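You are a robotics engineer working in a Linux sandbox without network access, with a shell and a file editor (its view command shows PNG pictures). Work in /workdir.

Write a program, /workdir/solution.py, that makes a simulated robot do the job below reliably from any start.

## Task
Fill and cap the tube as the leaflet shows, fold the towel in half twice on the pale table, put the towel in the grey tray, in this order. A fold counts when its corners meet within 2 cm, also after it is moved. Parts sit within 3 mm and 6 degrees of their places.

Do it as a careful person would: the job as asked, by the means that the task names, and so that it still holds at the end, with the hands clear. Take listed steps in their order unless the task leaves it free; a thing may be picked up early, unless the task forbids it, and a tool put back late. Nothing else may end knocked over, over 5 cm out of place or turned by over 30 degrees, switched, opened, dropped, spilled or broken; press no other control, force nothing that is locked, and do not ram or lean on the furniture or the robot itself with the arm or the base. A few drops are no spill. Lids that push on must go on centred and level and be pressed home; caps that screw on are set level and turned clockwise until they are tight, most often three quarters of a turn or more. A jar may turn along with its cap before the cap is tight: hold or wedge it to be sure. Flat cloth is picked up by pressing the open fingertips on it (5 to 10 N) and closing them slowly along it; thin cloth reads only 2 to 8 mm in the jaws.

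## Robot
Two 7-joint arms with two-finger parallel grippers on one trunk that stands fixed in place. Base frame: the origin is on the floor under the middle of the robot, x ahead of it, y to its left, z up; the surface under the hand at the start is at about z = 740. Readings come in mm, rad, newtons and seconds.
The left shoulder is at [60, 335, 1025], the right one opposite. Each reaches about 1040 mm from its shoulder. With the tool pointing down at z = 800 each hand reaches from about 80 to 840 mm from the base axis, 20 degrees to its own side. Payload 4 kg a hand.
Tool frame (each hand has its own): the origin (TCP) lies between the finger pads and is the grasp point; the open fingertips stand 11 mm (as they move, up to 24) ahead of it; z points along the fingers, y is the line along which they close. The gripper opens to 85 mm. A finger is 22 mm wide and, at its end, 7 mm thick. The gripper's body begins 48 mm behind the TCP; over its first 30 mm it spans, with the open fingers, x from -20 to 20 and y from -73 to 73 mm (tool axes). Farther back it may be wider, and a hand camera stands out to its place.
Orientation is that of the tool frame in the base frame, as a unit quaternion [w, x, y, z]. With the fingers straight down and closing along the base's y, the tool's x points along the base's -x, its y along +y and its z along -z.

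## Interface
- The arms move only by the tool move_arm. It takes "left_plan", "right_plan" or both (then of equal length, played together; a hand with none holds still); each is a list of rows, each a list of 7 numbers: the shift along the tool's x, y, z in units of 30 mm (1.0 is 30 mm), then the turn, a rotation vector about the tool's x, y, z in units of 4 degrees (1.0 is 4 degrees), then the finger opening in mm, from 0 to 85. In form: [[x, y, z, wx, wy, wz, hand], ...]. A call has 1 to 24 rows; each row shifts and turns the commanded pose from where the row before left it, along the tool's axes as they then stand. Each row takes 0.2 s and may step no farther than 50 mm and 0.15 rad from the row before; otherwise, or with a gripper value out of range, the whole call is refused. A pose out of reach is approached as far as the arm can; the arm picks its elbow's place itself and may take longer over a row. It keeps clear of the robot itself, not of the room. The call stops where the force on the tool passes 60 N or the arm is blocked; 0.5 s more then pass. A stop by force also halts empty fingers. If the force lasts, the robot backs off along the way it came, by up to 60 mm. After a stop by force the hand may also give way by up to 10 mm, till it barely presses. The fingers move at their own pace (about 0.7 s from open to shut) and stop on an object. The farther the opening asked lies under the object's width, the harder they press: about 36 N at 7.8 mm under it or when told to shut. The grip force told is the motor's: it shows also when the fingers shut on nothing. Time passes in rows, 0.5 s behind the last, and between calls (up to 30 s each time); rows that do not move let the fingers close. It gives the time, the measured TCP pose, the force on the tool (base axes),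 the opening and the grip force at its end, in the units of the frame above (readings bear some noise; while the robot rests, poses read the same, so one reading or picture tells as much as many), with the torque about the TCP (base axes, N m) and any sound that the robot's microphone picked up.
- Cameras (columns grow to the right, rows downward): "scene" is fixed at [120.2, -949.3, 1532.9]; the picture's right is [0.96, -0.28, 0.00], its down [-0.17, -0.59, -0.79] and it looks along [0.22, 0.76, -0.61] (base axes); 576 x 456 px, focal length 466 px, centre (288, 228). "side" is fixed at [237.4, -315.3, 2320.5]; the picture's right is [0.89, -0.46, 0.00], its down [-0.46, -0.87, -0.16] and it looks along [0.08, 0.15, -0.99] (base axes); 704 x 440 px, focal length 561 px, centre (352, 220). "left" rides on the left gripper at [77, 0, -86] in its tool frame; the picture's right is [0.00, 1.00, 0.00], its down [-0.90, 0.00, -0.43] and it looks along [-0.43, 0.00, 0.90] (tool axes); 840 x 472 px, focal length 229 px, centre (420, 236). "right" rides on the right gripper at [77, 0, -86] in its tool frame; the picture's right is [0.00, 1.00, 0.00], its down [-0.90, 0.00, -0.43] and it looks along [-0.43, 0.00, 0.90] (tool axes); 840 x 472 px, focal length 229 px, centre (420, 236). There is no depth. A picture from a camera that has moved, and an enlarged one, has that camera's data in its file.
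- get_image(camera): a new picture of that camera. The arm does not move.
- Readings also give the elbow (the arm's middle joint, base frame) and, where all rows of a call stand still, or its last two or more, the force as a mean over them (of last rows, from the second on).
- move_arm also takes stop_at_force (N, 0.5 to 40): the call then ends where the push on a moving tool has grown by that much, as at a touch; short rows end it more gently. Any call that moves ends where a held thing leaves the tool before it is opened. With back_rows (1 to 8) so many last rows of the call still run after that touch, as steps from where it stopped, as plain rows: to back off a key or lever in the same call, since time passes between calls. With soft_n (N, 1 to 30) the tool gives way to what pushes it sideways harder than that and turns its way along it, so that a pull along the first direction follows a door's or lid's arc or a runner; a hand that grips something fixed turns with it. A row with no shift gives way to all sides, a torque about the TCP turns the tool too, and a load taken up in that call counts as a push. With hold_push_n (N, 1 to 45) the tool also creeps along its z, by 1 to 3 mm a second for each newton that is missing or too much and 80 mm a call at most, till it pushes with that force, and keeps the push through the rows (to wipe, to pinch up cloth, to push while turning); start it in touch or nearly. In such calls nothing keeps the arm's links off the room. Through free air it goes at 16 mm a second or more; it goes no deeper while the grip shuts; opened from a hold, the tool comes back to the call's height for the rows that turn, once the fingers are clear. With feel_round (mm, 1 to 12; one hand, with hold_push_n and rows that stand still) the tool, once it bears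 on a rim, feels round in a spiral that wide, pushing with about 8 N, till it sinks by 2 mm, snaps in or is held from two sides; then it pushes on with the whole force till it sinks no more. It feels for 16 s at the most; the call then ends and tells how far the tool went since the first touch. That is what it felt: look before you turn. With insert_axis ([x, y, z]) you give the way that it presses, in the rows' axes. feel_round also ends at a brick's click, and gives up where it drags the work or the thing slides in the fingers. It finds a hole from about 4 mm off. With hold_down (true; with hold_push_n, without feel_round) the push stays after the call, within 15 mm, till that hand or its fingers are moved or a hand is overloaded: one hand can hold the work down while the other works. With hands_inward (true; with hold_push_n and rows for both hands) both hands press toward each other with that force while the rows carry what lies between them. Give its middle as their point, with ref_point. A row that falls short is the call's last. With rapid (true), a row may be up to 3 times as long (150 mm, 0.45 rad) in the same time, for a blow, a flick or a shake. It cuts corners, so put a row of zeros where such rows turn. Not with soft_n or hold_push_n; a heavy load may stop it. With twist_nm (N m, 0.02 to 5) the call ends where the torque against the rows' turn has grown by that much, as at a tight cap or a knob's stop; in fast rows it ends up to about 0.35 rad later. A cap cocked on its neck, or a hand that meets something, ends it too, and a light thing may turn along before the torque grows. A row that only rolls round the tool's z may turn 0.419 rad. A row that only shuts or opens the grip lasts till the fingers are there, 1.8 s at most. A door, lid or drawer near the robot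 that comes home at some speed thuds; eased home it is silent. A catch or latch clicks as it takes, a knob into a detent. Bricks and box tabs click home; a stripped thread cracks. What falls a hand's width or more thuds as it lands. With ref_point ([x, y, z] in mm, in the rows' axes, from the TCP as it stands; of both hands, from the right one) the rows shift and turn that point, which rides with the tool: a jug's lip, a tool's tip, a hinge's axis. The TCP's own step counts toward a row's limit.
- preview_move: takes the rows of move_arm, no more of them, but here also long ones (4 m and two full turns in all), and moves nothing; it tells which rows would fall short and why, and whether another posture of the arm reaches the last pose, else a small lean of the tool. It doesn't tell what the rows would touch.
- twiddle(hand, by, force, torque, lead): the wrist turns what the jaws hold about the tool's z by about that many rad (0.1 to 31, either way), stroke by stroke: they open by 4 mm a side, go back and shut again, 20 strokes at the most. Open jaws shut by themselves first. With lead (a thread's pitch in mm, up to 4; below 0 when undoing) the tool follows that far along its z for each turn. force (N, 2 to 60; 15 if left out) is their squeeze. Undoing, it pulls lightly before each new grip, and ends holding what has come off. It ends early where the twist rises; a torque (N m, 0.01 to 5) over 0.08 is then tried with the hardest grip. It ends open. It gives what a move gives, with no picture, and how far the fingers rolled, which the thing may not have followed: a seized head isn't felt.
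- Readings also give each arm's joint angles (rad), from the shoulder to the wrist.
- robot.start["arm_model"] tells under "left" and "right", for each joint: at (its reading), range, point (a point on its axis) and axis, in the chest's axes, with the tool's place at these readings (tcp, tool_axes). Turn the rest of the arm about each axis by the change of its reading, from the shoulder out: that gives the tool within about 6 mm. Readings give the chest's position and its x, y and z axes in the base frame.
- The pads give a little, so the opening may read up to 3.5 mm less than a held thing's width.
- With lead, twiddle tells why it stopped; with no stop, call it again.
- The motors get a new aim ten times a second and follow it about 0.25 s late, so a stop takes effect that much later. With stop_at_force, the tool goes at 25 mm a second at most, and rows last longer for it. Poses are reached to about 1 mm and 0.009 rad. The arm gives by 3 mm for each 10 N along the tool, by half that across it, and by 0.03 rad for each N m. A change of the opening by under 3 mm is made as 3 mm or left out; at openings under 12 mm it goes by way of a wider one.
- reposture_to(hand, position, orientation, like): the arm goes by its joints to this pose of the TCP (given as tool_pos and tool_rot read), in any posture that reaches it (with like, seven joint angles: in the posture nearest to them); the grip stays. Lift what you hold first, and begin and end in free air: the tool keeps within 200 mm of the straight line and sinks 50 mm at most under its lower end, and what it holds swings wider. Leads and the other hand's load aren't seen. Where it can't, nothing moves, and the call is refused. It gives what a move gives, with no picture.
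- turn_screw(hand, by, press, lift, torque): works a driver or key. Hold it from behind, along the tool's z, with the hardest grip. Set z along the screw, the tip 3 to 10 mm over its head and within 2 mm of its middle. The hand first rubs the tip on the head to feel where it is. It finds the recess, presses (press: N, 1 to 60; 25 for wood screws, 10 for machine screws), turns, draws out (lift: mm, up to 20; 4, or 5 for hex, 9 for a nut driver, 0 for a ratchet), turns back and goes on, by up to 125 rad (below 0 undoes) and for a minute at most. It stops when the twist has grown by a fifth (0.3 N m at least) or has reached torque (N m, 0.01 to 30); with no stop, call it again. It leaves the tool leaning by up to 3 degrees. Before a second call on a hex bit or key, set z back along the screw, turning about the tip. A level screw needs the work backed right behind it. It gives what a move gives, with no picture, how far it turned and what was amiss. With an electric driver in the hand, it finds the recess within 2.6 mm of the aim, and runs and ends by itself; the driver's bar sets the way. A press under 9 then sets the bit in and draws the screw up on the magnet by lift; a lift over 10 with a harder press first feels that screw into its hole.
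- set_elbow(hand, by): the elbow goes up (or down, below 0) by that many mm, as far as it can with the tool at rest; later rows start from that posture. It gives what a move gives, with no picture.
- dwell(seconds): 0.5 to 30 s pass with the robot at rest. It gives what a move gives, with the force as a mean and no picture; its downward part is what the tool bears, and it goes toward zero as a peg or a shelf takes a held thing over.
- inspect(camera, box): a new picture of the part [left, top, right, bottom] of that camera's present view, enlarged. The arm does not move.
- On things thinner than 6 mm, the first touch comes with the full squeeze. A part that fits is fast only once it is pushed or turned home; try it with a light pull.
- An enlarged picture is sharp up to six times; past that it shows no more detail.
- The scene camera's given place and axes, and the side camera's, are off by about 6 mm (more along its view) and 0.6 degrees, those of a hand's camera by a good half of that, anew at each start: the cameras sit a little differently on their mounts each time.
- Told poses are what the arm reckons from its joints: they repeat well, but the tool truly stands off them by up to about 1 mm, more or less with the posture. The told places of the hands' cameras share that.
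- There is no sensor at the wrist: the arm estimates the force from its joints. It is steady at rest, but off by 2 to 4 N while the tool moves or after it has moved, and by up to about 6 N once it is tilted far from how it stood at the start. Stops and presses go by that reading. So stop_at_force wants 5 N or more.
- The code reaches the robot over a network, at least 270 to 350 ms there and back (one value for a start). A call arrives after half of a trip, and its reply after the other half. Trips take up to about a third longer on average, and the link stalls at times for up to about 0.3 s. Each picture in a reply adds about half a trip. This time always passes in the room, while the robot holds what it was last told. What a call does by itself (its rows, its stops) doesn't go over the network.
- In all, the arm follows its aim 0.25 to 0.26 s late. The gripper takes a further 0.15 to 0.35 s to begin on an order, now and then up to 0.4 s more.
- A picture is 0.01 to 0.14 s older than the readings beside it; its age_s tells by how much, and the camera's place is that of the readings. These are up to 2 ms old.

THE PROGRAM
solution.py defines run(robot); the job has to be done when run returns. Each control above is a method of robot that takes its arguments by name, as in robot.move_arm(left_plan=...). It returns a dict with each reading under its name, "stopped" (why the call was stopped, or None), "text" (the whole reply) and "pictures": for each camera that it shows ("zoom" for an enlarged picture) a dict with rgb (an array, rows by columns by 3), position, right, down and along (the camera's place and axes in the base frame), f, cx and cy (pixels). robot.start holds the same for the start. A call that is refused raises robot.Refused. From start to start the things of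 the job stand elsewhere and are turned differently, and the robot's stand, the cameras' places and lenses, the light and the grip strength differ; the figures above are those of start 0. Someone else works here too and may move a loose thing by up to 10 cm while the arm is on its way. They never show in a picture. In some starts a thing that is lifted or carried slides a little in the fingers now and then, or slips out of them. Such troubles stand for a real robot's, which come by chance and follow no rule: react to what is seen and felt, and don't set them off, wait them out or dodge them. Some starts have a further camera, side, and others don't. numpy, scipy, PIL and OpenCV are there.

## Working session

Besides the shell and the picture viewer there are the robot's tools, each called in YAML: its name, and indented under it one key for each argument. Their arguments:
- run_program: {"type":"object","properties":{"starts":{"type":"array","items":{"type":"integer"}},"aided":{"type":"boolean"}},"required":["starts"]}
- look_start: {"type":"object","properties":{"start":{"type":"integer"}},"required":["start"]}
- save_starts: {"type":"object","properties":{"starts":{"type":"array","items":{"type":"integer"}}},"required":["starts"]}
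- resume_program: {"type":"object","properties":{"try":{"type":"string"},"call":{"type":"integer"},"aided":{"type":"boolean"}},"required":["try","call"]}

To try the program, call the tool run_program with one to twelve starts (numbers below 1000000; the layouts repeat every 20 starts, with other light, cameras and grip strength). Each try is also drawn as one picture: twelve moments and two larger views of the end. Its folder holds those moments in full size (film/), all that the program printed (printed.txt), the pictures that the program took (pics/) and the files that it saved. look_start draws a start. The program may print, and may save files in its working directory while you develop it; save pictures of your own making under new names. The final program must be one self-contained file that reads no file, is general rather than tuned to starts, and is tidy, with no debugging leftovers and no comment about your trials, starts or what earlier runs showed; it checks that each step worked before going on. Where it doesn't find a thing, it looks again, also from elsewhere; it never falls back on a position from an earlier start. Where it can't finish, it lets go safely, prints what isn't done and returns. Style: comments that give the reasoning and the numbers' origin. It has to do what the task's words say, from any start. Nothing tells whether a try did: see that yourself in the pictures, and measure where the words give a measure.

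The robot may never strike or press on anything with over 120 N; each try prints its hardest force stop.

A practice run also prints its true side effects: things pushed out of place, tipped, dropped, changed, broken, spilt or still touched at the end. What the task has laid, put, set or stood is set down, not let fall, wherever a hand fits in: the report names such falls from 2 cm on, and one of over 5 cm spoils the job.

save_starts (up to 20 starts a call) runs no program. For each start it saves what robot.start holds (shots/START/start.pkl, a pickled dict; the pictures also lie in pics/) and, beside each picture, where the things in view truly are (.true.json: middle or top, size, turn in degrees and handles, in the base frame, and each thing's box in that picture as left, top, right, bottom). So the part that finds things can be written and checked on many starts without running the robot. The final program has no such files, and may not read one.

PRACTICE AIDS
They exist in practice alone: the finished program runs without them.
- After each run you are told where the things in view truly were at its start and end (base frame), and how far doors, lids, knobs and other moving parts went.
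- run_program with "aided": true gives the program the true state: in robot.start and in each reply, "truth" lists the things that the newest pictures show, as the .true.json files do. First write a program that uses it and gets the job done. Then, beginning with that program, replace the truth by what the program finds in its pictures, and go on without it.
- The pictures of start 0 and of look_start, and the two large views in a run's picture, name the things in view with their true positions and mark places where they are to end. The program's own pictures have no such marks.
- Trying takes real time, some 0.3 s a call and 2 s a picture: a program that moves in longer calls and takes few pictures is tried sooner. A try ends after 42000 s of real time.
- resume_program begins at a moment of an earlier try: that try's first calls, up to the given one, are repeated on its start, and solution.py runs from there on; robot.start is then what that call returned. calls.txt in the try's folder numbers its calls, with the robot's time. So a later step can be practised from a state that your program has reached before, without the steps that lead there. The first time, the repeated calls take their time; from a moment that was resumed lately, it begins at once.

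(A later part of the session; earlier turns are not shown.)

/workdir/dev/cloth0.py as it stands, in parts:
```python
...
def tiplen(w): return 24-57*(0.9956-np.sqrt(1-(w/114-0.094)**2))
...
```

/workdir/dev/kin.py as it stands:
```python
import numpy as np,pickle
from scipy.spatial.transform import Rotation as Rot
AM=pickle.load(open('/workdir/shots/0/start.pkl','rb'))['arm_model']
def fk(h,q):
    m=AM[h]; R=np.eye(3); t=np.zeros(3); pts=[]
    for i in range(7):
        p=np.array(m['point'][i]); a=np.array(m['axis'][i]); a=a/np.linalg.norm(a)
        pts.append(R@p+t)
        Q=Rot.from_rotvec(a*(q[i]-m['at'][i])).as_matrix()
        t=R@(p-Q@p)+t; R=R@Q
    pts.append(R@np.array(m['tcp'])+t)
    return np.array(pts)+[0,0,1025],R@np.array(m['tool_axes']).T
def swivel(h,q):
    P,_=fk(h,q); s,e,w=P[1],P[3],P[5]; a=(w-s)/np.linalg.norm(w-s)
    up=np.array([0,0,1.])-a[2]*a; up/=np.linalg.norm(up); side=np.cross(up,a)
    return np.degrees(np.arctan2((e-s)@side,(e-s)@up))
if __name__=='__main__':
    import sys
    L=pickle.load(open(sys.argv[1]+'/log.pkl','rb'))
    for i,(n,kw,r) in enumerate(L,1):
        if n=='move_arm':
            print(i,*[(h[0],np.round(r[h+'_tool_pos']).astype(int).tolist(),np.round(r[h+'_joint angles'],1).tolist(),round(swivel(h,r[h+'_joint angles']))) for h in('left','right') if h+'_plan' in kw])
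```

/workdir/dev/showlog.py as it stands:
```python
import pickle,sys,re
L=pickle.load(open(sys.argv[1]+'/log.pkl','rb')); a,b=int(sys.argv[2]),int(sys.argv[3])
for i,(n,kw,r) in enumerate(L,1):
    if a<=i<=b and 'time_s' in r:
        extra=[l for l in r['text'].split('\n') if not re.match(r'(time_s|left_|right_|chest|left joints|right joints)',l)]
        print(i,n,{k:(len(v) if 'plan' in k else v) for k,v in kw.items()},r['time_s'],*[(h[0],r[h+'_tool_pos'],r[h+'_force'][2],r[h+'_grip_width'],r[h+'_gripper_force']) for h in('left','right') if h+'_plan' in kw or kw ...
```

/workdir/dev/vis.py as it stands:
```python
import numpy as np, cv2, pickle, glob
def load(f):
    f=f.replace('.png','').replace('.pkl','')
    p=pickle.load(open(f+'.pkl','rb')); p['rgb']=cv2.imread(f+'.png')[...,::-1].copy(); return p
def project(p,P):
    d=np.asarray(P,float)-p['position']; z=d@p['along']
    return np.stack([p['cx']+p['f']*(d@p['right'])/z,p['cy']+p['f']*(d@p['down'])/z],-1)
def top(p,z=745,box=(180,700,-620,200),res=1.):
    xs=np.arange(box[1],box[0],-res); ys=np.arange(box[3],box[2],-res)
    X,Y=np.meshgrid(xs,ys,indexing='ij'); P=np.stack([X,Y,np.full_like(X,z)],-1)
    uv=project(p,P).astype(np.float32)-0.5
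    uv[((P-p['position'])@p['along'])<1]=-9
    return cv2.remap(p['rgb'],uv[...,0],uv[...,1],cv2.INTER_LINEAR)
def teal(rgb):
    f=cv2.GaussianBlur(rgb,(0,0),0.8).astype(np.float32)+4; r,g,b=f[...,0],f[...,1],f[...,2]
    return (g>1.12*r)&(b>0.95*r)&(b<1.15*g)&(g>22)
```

```bash
cd /workdir; for s in 0 4 7 9 1 3 6 8; do echo == $s; grep -v -e '^\[(array' -e '^       l' -e '^   tip' runs/007_start$s/log.txt | sed 's/np.float64//g; s/; the commanded pose.*//' | cut -c1-150; done
```

```text
== 0
variant A yb 108.0 yt -377.0
   PINCH A right FAIL dt 2.4 (54.5, 0.0, 760.4) -> 0.0 26.7 corner-tcp [ 16. -17. -75.]
   PINCH A right OK dt 4.8 (3.6, 35.4, 764.3) -> 3.6 35.8 corner-tcp [ 16. -17.  -8.]
#15 hang t=27.1 w208 [[348, 2, 884], [431, -32, 783], [382, -75, 1070], [400, -114, 1283]] 0.13
#18 tail t=34.6 w326 [[246, -270, 743], [493, -160, 743], [396, -409, 808], [398, -505, 1007]] 0.39
SHORT left 4 [ 484. -185.  830.] time_s: 48.0 left_tool_pos: [483.7, -184.0, 825.9] left_tool_rot: [0.002, -0.541, 0.841, 0.005] left_force: [0.8, 2.1
   PINCH A left OK dt 4.1 (5.6, 21.5, 766.6) -> 5.6 21.5 corner-tcp [ 18.  22. -15.]
#26 diag t=51.4 w595 [[508, -12, 827], [513, 125, 1045], [512, -160, 967], [505, -391, 1053]] 0.29
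[0.0, 0.0, -1.4] [-0.5, 1.0, 0.2]
#28 laid t=56.4 w664 [[493, -20, 745], [312, 103, 770], [359, -151, 771], [304, -368, 779]] 0.39
#31 free t=64.5 w723 [[493, -20, 746], [295, 104, 744], [359, -148, 771], [312, -377, 750]] 0.41
c 0 4.0 [100.  94.  92.]
c 1 5.0 [107.  72.  44.]
c 2 182.0 [100.  94.  92.]
c 3 6.0 [96. 69. 46.]
   PINCH A left FAIL dt 3.1 (50.4, 0.1, 761.0) -> 0.0 27.6 corner-tcp [ -4.  24. -80.]
   PINCH A right FAIL dt 3.1 (52.8, 0.5, 760.5) -> 0.0 19.1 corner-tcp [ 30.   1. -84.]
   PINCH A left OK dt 5.0 (4.4, 31.5, 764.1) -> 4.4 31.8 corner-tcp [ -8.  21. -20.]
   PINCH A right OK dt 5.0 (7.2, 29.4, 766.8) -> 7.2 29.7 corner-tcp [ 33.   7. -17.]
SHORT left 11 [ 330.  -17. 1230.] time_s: 102.5 left_tool_pos: [328.6, -28.3, 1230.3] left_tool_rot: [0.085, -0.085, 0.992, -0.024] left_force: [5.3, 
SHORT right 13 [ 330. -252. 1230.] time_s: 102.5 left_tool_pos: [328.6, -28.3, 1230.3] left_tool_rot: [0.085, -0.085, 0.992, -0.024] left_force: [5.3,
#51 edge t=102.5 w1099 [[297, -234, 1214], [346, -27, 1211], [313, -14, 812], [310, -116, 861]] 0.1
STOPPED stopped in row 16 (right hand): the arm was blocked
#54 half t=108.1 w1196 [[523, -220, 890], [570, -22, 883], [220, -56, 743], [307, -122, 759]] 0.46
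== 4
variant B yb 124.0 yt -375.0
   PINCH B right OK dt 3.4 (5.6, 20.2, 772.2) -> 5.2 19.3 corner-tcp [-39. -24. -76.]
#10 hang t=20.3 w200 [[415, -125, 1210], [385, -108, 1084], [447, -13, 911], [487, -117, 1055]] 0.11
#13 tail t=27.6 w324 [[408, -504, 934], [379, -487, 815], [450, -240, 748], [431, -435, 760]] 0.18
SHORT left 164 [ 438. -274.  850.] time_s: 30.5 left_tool_pos: [442.4, -228.4, 1007.2] left_tool_rot: [0.0, -0.499, 0.866, -0.003] left_force: [0.1, 1
SHORT left 7 [ 437. -275.  830.] time_s: 39.0 left_tool_pos: [437.6, -274.3, 823.6] left_tool_rot: [0.001, -0.575, 0.818, 0.001] left_force: [0.7, 0.7
   PINCH B left OK dt 3.2 (16.1, 28.6, 764.6) -> 14.7 26.6 corner-tcp [ 12.  40. -15.]
SHORT left 418 [ 500.  107. 1060.] time_s: 41.9 left_tool_pos: [437.4, -273.3, 898.6] left_tool_rot: [0.003, -0.576, 0.818, 0.001] left_force: [0.3, 0
SHORT right 148 [ 500. -358. 1060.] time_s: 41.9 left_tool_pos: [437.4, -273.3, 898.6] left_tool_rot: [0.003, -0.576, 0.818, 0.001] left_force: [0.3, 
#21 diag t=41.9 w555 [[408, -483, 942], [378, -463, 821], [452, -235, 885], [438, -411, 767]] 0.18
[0.3, 0.5, 0.3] [-1.1, -1.5, 2.2]
#24 laid t=49.5 w660 [[342, -381, 756], [450, -268, 744], [311, 116, 780], [446, -58, 745]] 0.46
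#27 free t=56.4 w707 [[364, -373, 743], [451, -266, 744], [282, 115, 762], [446, -58, 745]] 0.48
c 0 6.0 [101. 120. 104.]
c 1 5.0 [111.  99.  96.]
c 2 3.0 [86. 52. 41.]
c 3 5.0 [108.  99.  96.]
   PINCH B left OK dt 4.4 (3.8, 29.0, 764.1) -> 3.8 28.9 corner-tcp [ 2. 21.  2.]
   PINCH B right OK dt 4.4 (4.9, 28.8, 768.1) -> 4.9 28.6 corner-tcp [ 31. -16. -15.]
STOPPED stopped in row 5 (right hand): the arm was blocked
== 7
variant C yb 169.0 yt -335.0
   PINCH C right OK dt 3.6 (4.0, 29.4, 767.3) -> 4.0 29.9 corner-tcp [ 20. -14. -12.]
#9 hang t=17.0 w158 [[399, -46, 832], [337, 42, 774], [400, -7, 1069], [403, -62, 1278]] 0.13
#12 tail t=25.1 w256 [[394, -210, 743], [362, -59, 757], [421, -441, 793], [397, -451, 1002]] 0.48
   PINCH C left OK dt 4.5 (4.4, 29.9, 767.1) -> 4.4 30.0 corner-tcp [-7. 21. -7.]
#20 diag t=43.6 w491 [[447, 39, 827], [504, 172, 1051], [540, -219, 846], [503, -339, 1048]] 0.28
[2.4, -2.4, 0.4] [-0.9, 2.7, -0.9]
#22 laid t=48.5 w557 [[490, 45, 745], [304, 150, 776], [489, -232, 743], [305, -319, 773]] 0.46
#25 free t=56.2 w597 [[490, 45, 745], [286, 148, 745], [489, -232, 743], [295, -327, 743]] 0.49
c 0 3.0 [107.  95. 100.]
c 1 5.0 [94. 62. 53.]
c 2 7.0 [102.  95.  93.]
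c 3 11.0 [102.  92.  60.]
   PINCH C left OK dt 3.7 (4.8, 21.0, 767.2) -> 4.8 20.6 corner-tcp [ 23. -12.  -0.]
   PINCH C right OK dt 3.7 (4.4, 30.0, 764.3) -> 4.4 30.0 corner-tcp [ -5. -22. -23.]
SHORT left 17 [ 330.   34. 1230.] time_s: 83.4 left_tool_pos: [329.0, 18.2, 1233.7] left_tool_rot: [0.087, -0.084, 0.992, -0.039] left_force: [-2.2, -
SHORT right 33 [ 330. -200. 1230.] time_s: 83.4 left_tool_pos: [329.0, 18.2, 1233.7] left_tool_rot: [0.087, -0.084, 0.992, -0.039] left_force: [-2.2, 
#37 edge t=83.4 w869 [[383, 36, 925], [341, 12, 813], [306, 17, 1228], [342, -170, 1210]] 0.11
STOPPED stopped in row 4 (left hand): the arm was blocked
#40 half t=86.3 w915 [[327, 24, 892], [307, 11, 788], [261, -11, 1206], [289, -192, 1184]] 0.12
== 9
variant D yb 158.0 yt -338.0
SHORT right 7 [ 383. -117.  762.] time_s: 9.4 left_tool_pos: [379.9, 259.9, 1090.8] left_tool_rot: [0.0, -0.341, 0.94, 0.001] left_force: [-0.1, 0.0, 
   PINCH D right OK dt 12.1 (6.5, 10.1, 775.4) -> 4.9 21.7 corner-tcp [-40.  40. -69.]
#9 hang t=27.2 w338 [[377, 13, 1229], [369, -109, 1010], [402, -9, 827], [382, 55, 954]] 0.13
#12 tail t=34.5 w429 [[380, -371, 961], [355, -445, 747], [398, -153, 743], [475, -258, 750]] 0.3
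   PINCH D left OK dt 3.5 (2.9, 21.6, 768.3) -> 2.9 22.1 corner-tcp [  2.  -1. -22.]
#21 diag t=56.0 w668 [[485, -259, 994], [518, -234, 800], [501, 140, 1039], [544, -8, 990]] 0.2
[0.1, -2.4, 0.6] [-0.9, 2.6, -1.4]
#23 laid t=60.1 w716 [[323, -245, 743], [527, -258, 746], [300, 118, 764], [366, -24, 761]] 0.47
#26 free t=67.7 w763 [[318, -252, 743], [528, -257, 746], [287, 114, 767], [366, -25, 762]] 0.49
c 0 92.0 [99. 75. 73.]
c 1 9.0 [113. 101.  94.]
c 2 19.0 [32. 35. 42.]
c 3 111.0 [123. 140. 147.]
SHORT left 222 [ 275. -319.  850.] time_s: 74.5 left_tool_pos: [300.6, -179.7, 1020.4] left_tool_rot: [-0.001, 0.734, -0.679, -0.004] left_force: [-0.
SHORT right 107 [ 504. -252.  850.] time_s: 74.5 left_tool_pos: [300.6, -179.7, 1020.4] left_tool_rot: [-0.001, 0.734, -0.679, -0.004] left_force: [-0
SHORT left 253 [ 285. -310.  762.] time_s: 77.8 left_tool_pos: [298.0, -198.5, 988.4] left_tool_rot: [0.0, 0.747, -0.665, -0.001] left_force: [1.6, -0
SHORT right 158 [ 515. -249.  762.] time_s: 77.8 left_tool_pos: [298.0, -198.5, 988.4] left_tool_rot: [0.0, 0.747, -0.665, -0.001] left_force: [1.6, -
   PINCH D left FAIL dt 3.1 (0.0, 18.3, 979.4) -> 0.0 17.6 corner-tcp [ 32.  59. -87.]
   PINCH D right FAIL dt 3.1 (0.0, 17.7, 902.9) -> 0.0 17.3 corner-tcp [ 13.  -8. -84.]
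SHORT left 7 [ 288. -303.  762.] time_s: 89.2 left_tool_pos: [289.6, -303.7, 768.0] left_tool_rot: [-0.002, 0.793, -0.609, 0.004] left_force: [0.2, 3.
SHORT left 7 [ 288. -303.  830.] time_s: 95.8 left_tool_pos: [286.3, -300.2, 823.8] left_tool_rot: [0.001, 0.794, -0.607, -0.002] left_force: [3.4, 1.
SHORT right 5 [ 510. -249.  830.] time_s: 95.8 left_tool_pos: [286.3, -300.2, 823.8] left_tool_rot: [0.001, 0.794, -0.607, -0.002] left_force: [3.4, 1
   PINCH D left OK dt 4.1 (8.5, 19.4, 775.4) -> 7.9 19.2 corner-tcp [  7.  23. -81.]
   PINCH D right OK dt 4.1 (7.2, 14.6, 766.9) -> 7.2 14.8 corner-tcp [  1.  -5. -16.]
SHORT left 406 [ 330.   28. 1230.] time_s: 97.7 left_tool_pos: [286.8, -300.6, 995.0] left_tool_rot: [0.002, 0.794, -0.607, -0.004] left_force: [1.8, 
SHORT right 294 [ 330. -208. 1230.] time_s: 97.7 left_tool_pos: [286.8, -300.6, 995.0] left_tool_rot: [0.002, 0.794, -0.607, -0.004] left_force: [1.8,
#45 edge t=97.7 w998 [[289, -302, 906], [510, -255, 985], [344, -35, 768], [402, -158, 785]] 0.3
SHORT left 377 [560.  28. 900.] time_s: 101.5 left_tool_pos: [280.4, -221.5, 942.0] left_tool_rot: [0.006, 0.792, -0.61, -0.001] left_force: [4.7, -3.
SHORT right 144 [ 560. -208.  900.] time_s: 101.5 left_tool_pos: [280.4, -221.5, 942.0] left_tool_rot: [0.006, 0.792, -0.61, -0.001] left_force: [4.7,
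#49 half t=101.5 w1077 [[302, -265, 850], [500, -329, 942], [346, -36, 768], [407, -171, 773]] 0.31
== 1
variant E yb 60.0 yt -393.0
   PINCH E right OK dt 4.5 (6.0, 20.6, 764.3) -> 6.0 20.4 corner-tcp [ 22. -30. -12.]
#9 hang t=18.6 w168 [[323, -185, 903], [412, -78, 801], [332, -83, 1095], [411, -155, 1269]] 0.14
#12 tail t=26.8 w275 [[421, -315, 743], [418, -181, 743], [305, -411, 844], [404, -541, 995]] 0.36
   PINCH E left OK dt 5.9 (4.8, 29.6, 766.6) -> 4.8 29.7 corner-tcp [ 5. 27.  7.]
#20 diag t=47.8 w578 [[539, -52, 848], [503, 93, 1067], [439, -195, 965], [507, -431, 1037]] 0.3
[-1.0, -1.0, 0.1] [-0.1, 1.5, -1.2]
STOPPED stopped in row 11 (left hand): the force on the tool passed its limit at 65 N (the readings are from after the stop)
#22 laid t=51.3 w638 [[481, -45, 745], [397, 65, 904], [338, -206, 743], [394, -423, 843]] 0.33
#25 free t=58.8 w680 [[479, -49, 745], [396, 64, 743], [296, -216, 743], [371, -423, 793]] 0.45
c 0 10.0 [103. 142. 154.]
c 1 12.0 [107.  97.  81.]
c 2 9.0 [109. 101. 132.]
c 3 40.0 [101.  84.  66.]
STOPPED stopped in row 14 (left hand): the arm was blocked (arm near the other arm)
SHORT right 5 [441. -62. 756.] time_s: 71.0 left_tool_pos: [389.4, 29.2, 756.4] left_tool_rot: [-0.004, -0.648, 0.762, -0.015] left_force: [-3.4, 4.3,
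STOPPED stopped in row 2 (left hand): the arm was blocked (hand on the other arm)
   PINCH E left OK dt 5.7 (6.4, 25.1, 766.5) -> 6.4 25.6 corner-tcp [ 2. 17. -0.]
   PINCH E right OK dt 5.7 (10.4, 29.4, 771.9) -> 9.9 30.0 corner-tcp [ 28.  31. -23.]
SHORT left 256 [ 330.  -49. 1230.] time_s: 84.8 left_tool_pos: [391.8, 27.3, 993.4] left_tool_rot: [-0.001, -0.645, 0.763, -0.023] left_force: [-9.0, 
SHORT right 340 [ 330. -284. 1230.] time_s: 84.8 left_tool_pos: [391.8, 27.3, 993.4] left_tool_rot: [-0.001, -0.645, 0.763, -0.023] left_force: [-9.0,
#38 edge t=84.8 w979 [[467, -31, 976], [394, 45, 993], [314, -122, 818], [449, -259, 746]] 0.23
STOPPED stopped in row 20 (right hand): the held thing left the tool
#41 half t=90.7 w1083 [[201, -14, 988], [302, -44, 1172], [353, 34, 749], [212, -121, 743]] 0.11
== 3
variant A yb 82.0 yt -400.0
SHORT right 5 [ 526. -215.  830.] time_s: 20.9 left_tool_pos: [380.0, 259.7, 1090.0] left_tool_rot: [0.0, -0.341, 0.94, 0.0] left_force: [-0.2, -1.0, 
   PINCH A right OK dt 9.2 (3.8, 21.9, 764.9) -> 3.8 21.4 corner-tcp [  9. -13.  -8.]
#9 hang t=24.2 w176 [[397, -135, 876], [381, -93, 785], [315, -73, 1075], [395, -133, 1283]] 0.11
#12 tail t=32.4 w280 [[435, -312, 743], [410, -164, 743], [315, -382, 825], [397, -520, 1012]] 0.36
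SHORT left 5 [ 403. -192.  830.] time_s: 47.4 left_tool_pos: [403.3, -190.1, 825.5] left_tool_rot: [0.002, -0.607, 0.795, 0.004] left_force: [-0.4, 2.
   PINCH A left OK dt 5.6 (5.1, 22.1, 766.0) -> 5.1 22.2 corner-tcp [13. 29. -8.]
#20 diag t=51.6 w526 [[499, -23, 832], [510, 103, 1051], [430, -167, 964], [503, -408, 1054]] 0.3
[-0.6, -0.2, -2.2] [2.2, 0.9, -1.7]
#22 laid t=56.4 w585 [[493, -12, 745], [311, 79, 775], [286, -156, 743], [303, -383, 779]] 0.41
#25 free t=64.5 w631 [[494, -13, 745], [265, 75, 749], [286, -156, 743], [318, -397, 753]] 0.44
c 0 5.0 [102.  96.  94.]
c 1 5.0 [99. 59. 50.]
c 2 6.0 [102. 100. 137.]
c 3 8.0 [86. 62. 40.]
SHORT right 12 [ 330. -381.  756.] time_s: 77.5 left_tool_pos: [310.8, -170.2, 757.9] left_tool_rot: [0.001, 0.974, -0.229, 0.002] left_force: [-0.2, 
STOPPED stopped in row 3 (right hand): the held thing left the tool
   PINCH A left FAIL dt 9.2 (36.8, 1.5, 769.0) -> 0.0 17.5 corner-tcp [-20.  24. -86.]
   PINCH A right FAIL dt 9.2 (59.5, 1.6, 762.6) -> 0.0 13.3 corner-tcp [-14.  -2. -72.]
SHORT left 6 [ 315. -171.  756.] time_s: 95.9 left_tool_pos: [317.7, -171.1, 760.6] left_tool_rot: [-0.004, 0.974, -0.228, 0.004] left_force: [-0.6, 1
SHORT right 8 [ 332. -371.  756.] time_s: 95.9 left_tool_pos: [317.7, -171.1, 760.6] left_tool_rot: [-0.004, 0.974, -0.228, 0.004] left_force: [-0.6, 
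   PINCH A left OK dt 26.0 (10.2, 19.8, 769.8) -> 9.6 17.7 corner-tcp [-40.  16.   1.]
   PINCH A right FAIL dt 26.0 (52.8, 7.2, 766.8) -> 0.0 13.6 corner-tcp [ -5.   1. -64.]
SHORT right 11 [ 333. -348.  756.] time_s: 129.1 left_tool_pos: [314.5, -170.0, 826.2] left_tool_rot: [0.001, 0.973, -0.229, -0.004] left_force: [0.9,
STOPPED stopped in row 3 (right hand): the held thing left the tool
   PINCH A right FAIL dt 26.1 (45.1, 3.6, 765.7) -> 0.0 16.4 corner-tcp [-22.  -6. -55.]
   PINCH A right OK dt 7.8 (16.0, 22.1, 768.4) -> 6.7 22.4 corner-tcp [-15. -14.   7.]
STOPPED stopped in row 3 (left hand): the held thing left the tool
== 6
variant B yb 93.0 yt -367.0
   PINCH B right OK dt 3.8 (3.6, 42.4, 766.9) -> 3.6 42.6 corner-tcp [ 26. -16.  -9.]
#9 hang t=17.3 w174 [[325, -31, 866], [451, -35, 786], [383, -81, 1075], [405, -123, 1280]] 0.13
#12 tail t=25.1 w272 [[299, -237, 743], [400, -124, 757], [383, -408, 820], [401, -514, 1004]] 0.36
SHORT left 6 [ 404. -153.  830.] time_s: 39.5 left_tool_pos: [404.1, -150.8, 824.9] left_tool_rot: [0.0, 0.799, -0.601, -0.003] left_force: [-0.5, -0.
   PINCH B left OK dt 4.8 (3.1, 42.2, 767.4) -> 2.9 43.3 corner-tcp [-8. 25. -8.]
#20 diag t=43.0 w542 [[508, -19, 812], [505, 123, 1049], [504, -275, 858], [505, -400, 1051]] 0.24
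[1.2, 0.7, -1.1] [-0.8, -0.4, -0.6]
#22 laid t=48.1 w614 [[514, -21, 746], [306, 102, 775], [466, -275, 743], [314, -373, 777]] 0.57
#25 free t=55.6 w663 [[514, -21, 746], [283, 122, 757], [467, -275, 743], [309, -371, 772]] 0.61
c 0 2.0 [109.  98.  95.]
c 1 6.0 [97. 78. 66.]
c 2 2.0 [105.  96.  93.]
c 3 51.0 [33. 84. 83.]
SHORT left 4 [292.  94. 760.] time_s: 67.6 left_tool_pos: [293.0, 94.7, 764.2] left_tool_rot: [-0.004, 0.833, -0.553, 0.003] left_force: [1.8, 2.5, 11
SHORT right 4 [474. -29. 830.] time_s: 74.9 left_tool_pos: [291.3, 95.1, 827.6] left_tool_rot: [0.0, 0.832, -0.555, 0.001] left_force: [2.7, -1.6, -2.
   PINCH B left OK dt 4.5 (4.0, 36.3, 771.9) -> 4.0 35.5 corner-tcp [ -3.   8. -21.]
   PINCH B right OK dt 4.5 (5.2, 27.9, 766.9) -> 5.2 27.5 corner-tcp [38.  8. -0.]
STOPPED stopped in row 5 (right hand): the arm was blocked
== 8
variant E yb 166.0 yt -329.0
   PINCH E right OK dt 4.4 (4.4, 27.6, 764.3) -> 4.4 28.5 corner-tcp [ 20. -13.   3.]
#9 hang t=17.1 w153 [[326, -35, 879], [387, -30, 797], [320, 18, 1093], [398, -64, 1292]] 0.11
#12 tail t=24.3 w243 [[380, -256, 743], [435, -103, 743], [311, -365, 826], [398, -454, 1020]] 0.38
   PINCH E left OK dt 4.8 (5.2, 27.8, 767.1) -> 5.2 28.2 corner-tcp [19. 26. -4.]
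#20 diag t=41.8 w498 [[560, 42, 845], [509, 183, 1055], [459, -137, 904], [503, -336, 1064]] 0.28
[1.4, -0.8, 0.5] [0.1, 1.0, 0.0]
#22 laid t=46.7 w570 [[499, 55, 745], [310, 160, 782], [402, -143, 743], [304, -314, 791]] 0.41
#25 free t=54.8 w621 [[499, 55, 745], [265, 161, 760], [402, -143, 743], [305, -322, 743]] 0.43
c 0 4.0 [100.  95.  94.]
c 1 6.0 [59. 45. 45.]
c 2 183.0 [129. 108.  64.]
c 3 2.0 [104.  80.  43.]
   PINCH E left OK dt 3.4 (36.0, 0.1, 762.9) -> 4.0 27.8 corner-tcp [ -8.  12. -17.]
   PINCH E right FAIL dt 3.4 (26.8, 1.3, 767.0) -> 0.0 22.5 corner-tcp [ 34.  24. -78.]
   PINCH E right OK dt 4.6 (5.6, 16.5, 767.7) -> 4.8 28.1 corner-tcp [26. 21.  8.]
SHORT left 34 [ 330.   36. 1230.] time_s: 92.4 left_tool_pos: [332.6, 2.7, 1234.3] left_tool_rot: [0.089, -0.08, 0.991, -0.061] left_force: [0.1, -32.
SHORT right 14 [ 330. -199. 1230.] time_s: 92.4 left_tool_pos: [332.6, 2.7, 1234.3] left_tool_rot: [0.089, -0.08, 0.991, -0.061] left_force: [0.1, -32
#43 edge t=92.4 w1006 [[294, -192, 1228], [352, 4, 1218], [353, -20, 809], [393, -111, 840]] 0.1
STOPPED stopped in row 3 (left hand): the arm was blocked
#46 half t=94.8 w1050 [[259, -197, 1216], [320, -10, 1204], [249, -30, 792], [313, -107, 832]] 0.12
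```

```bash
cd /workdir
R=runs/007_start; python3 dev/mont.py view/a.png 3 0.62 ${R}0/*laid*.png ${R}7/*laid*.png ${R}6/*laid*.png ${R}8/*laid*.png ${R}4/*laid*.png ${R}3/*laid*.png ${R}0/*half_left.png ${R}0/*half_scene.png ${R}7/*edge_scene.png; for s in 0 4 7 9 1 3 6 8; do ls -l --time-style=full-iso runs/007_start$s/calls.txt | cut -c30-70; done
```

```text
 1970-01-01 00:00:00.000000000 +0000 runs
1970-01-01 00:00:00.000000000 +0000 runs/
1970-01-01 00:00:00.000000000 +0000 runs/
 1970-01-01 00:00:00.000000000 +0000 runs
1970-01-01 00:00:00.000000000 +0000 runs/
 1970-01-01 00:00:00.000000000 +0000 runs
1970-01-01 00:00:00.000000000 +0000 runs/
1970-01-01 00:00:00.000000000 +0000 runs/
```

View /workdir/view/a.png

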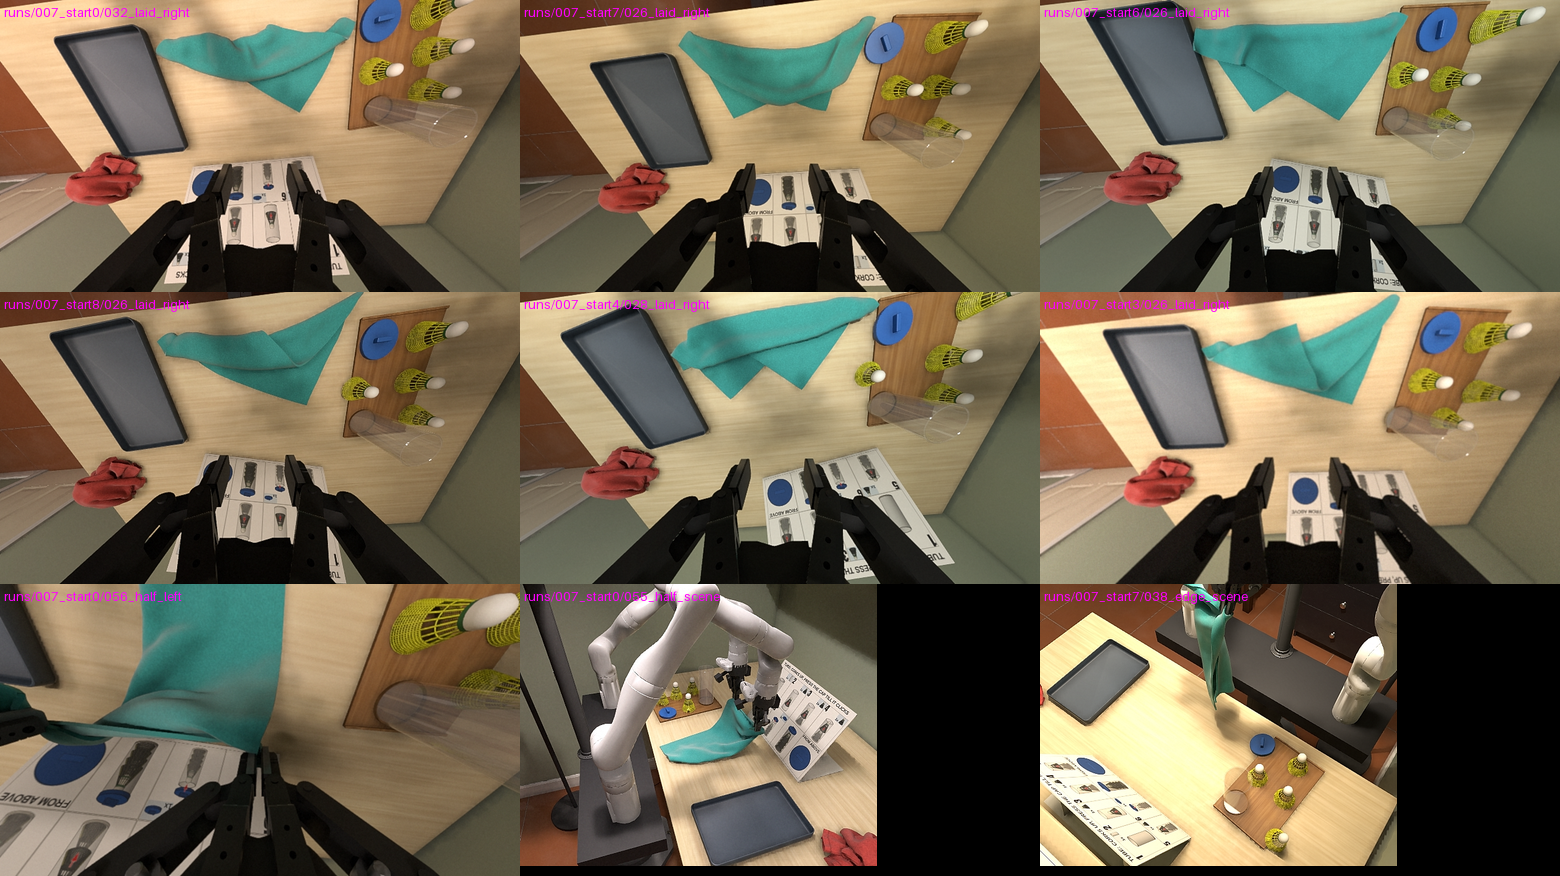

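```bash
cd /workdir
python3 - <<'EOF'
import json,glob,pickle,numpy as np
from PIL import Image
for i in range(20):
    th={}
    for f in glob.glob(f'shots/{i}/pics/*.true.json'):
        for t in json.load(open(f))['things']:
            if 'centre' in t and t['name'] in('clear tube','pull cap','practice shuttle'): th[tuple(t['centre'])]=t
    print(i,[(t['name'].split()[1][:3],t['tilt'],t['foot_top_z']) for t in th.values() if t['tilt'] or t['foot_top_z'][0]!=748])
M=Image.new('RGB',(1680,800))
for j,i in enumerate((1,14,3,7,2,10,4,12)):
    im=Image.open(f'shots/{i}/pics/000_left.png'); T=json.load(open(f'shots/{i}/pics/000_left.true.json'))['things']
    b=[t for t in T if t['name']=='shuttle board'][0]['box']; cx=(b[0]+b[2])//2; cy=(b[1]+b[3])//2+25
    M.paste(im.crop((cx-140,cy-133,cx+140,cy+133)).resize((420,400),Image.LANCZOS),(420*(j%4),400*(j//4)))
M.save('view/a.png')
EOF
```

```text
0 []
1 [('tub', 12, [738.0, 933.0]), ('shu', 12, [737.0, 838.0])]
2 [('cap', 8, [740.0, 779.0])]
3 [('shu', 12, [739.0, 836.0])]
4 [('shu', 12, [739.0, 836.0]), ('shu', 11, [739.0, 835.0])]
5 []
6 [('shu', 14, [737.0, 839.0])]
7 [('shu', 12, [739.0, 836.0]), ('cap', 9, [738.0, 781.0])]
8 []
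9 []
10 [('shu', 11, [738.0, 836.0])]
11 [('shu', 14, [738.0, 839.0])]
12 [('shu', 12, [737.0, 838.0])]
13 []
14 [('tub', 12, [738.0, 932.0])]
15 []
16 [('shu', 12, [737.0, 837.0])]
17 []
18 []
19 [('shu', 13, [737.0, 839.0])]
```

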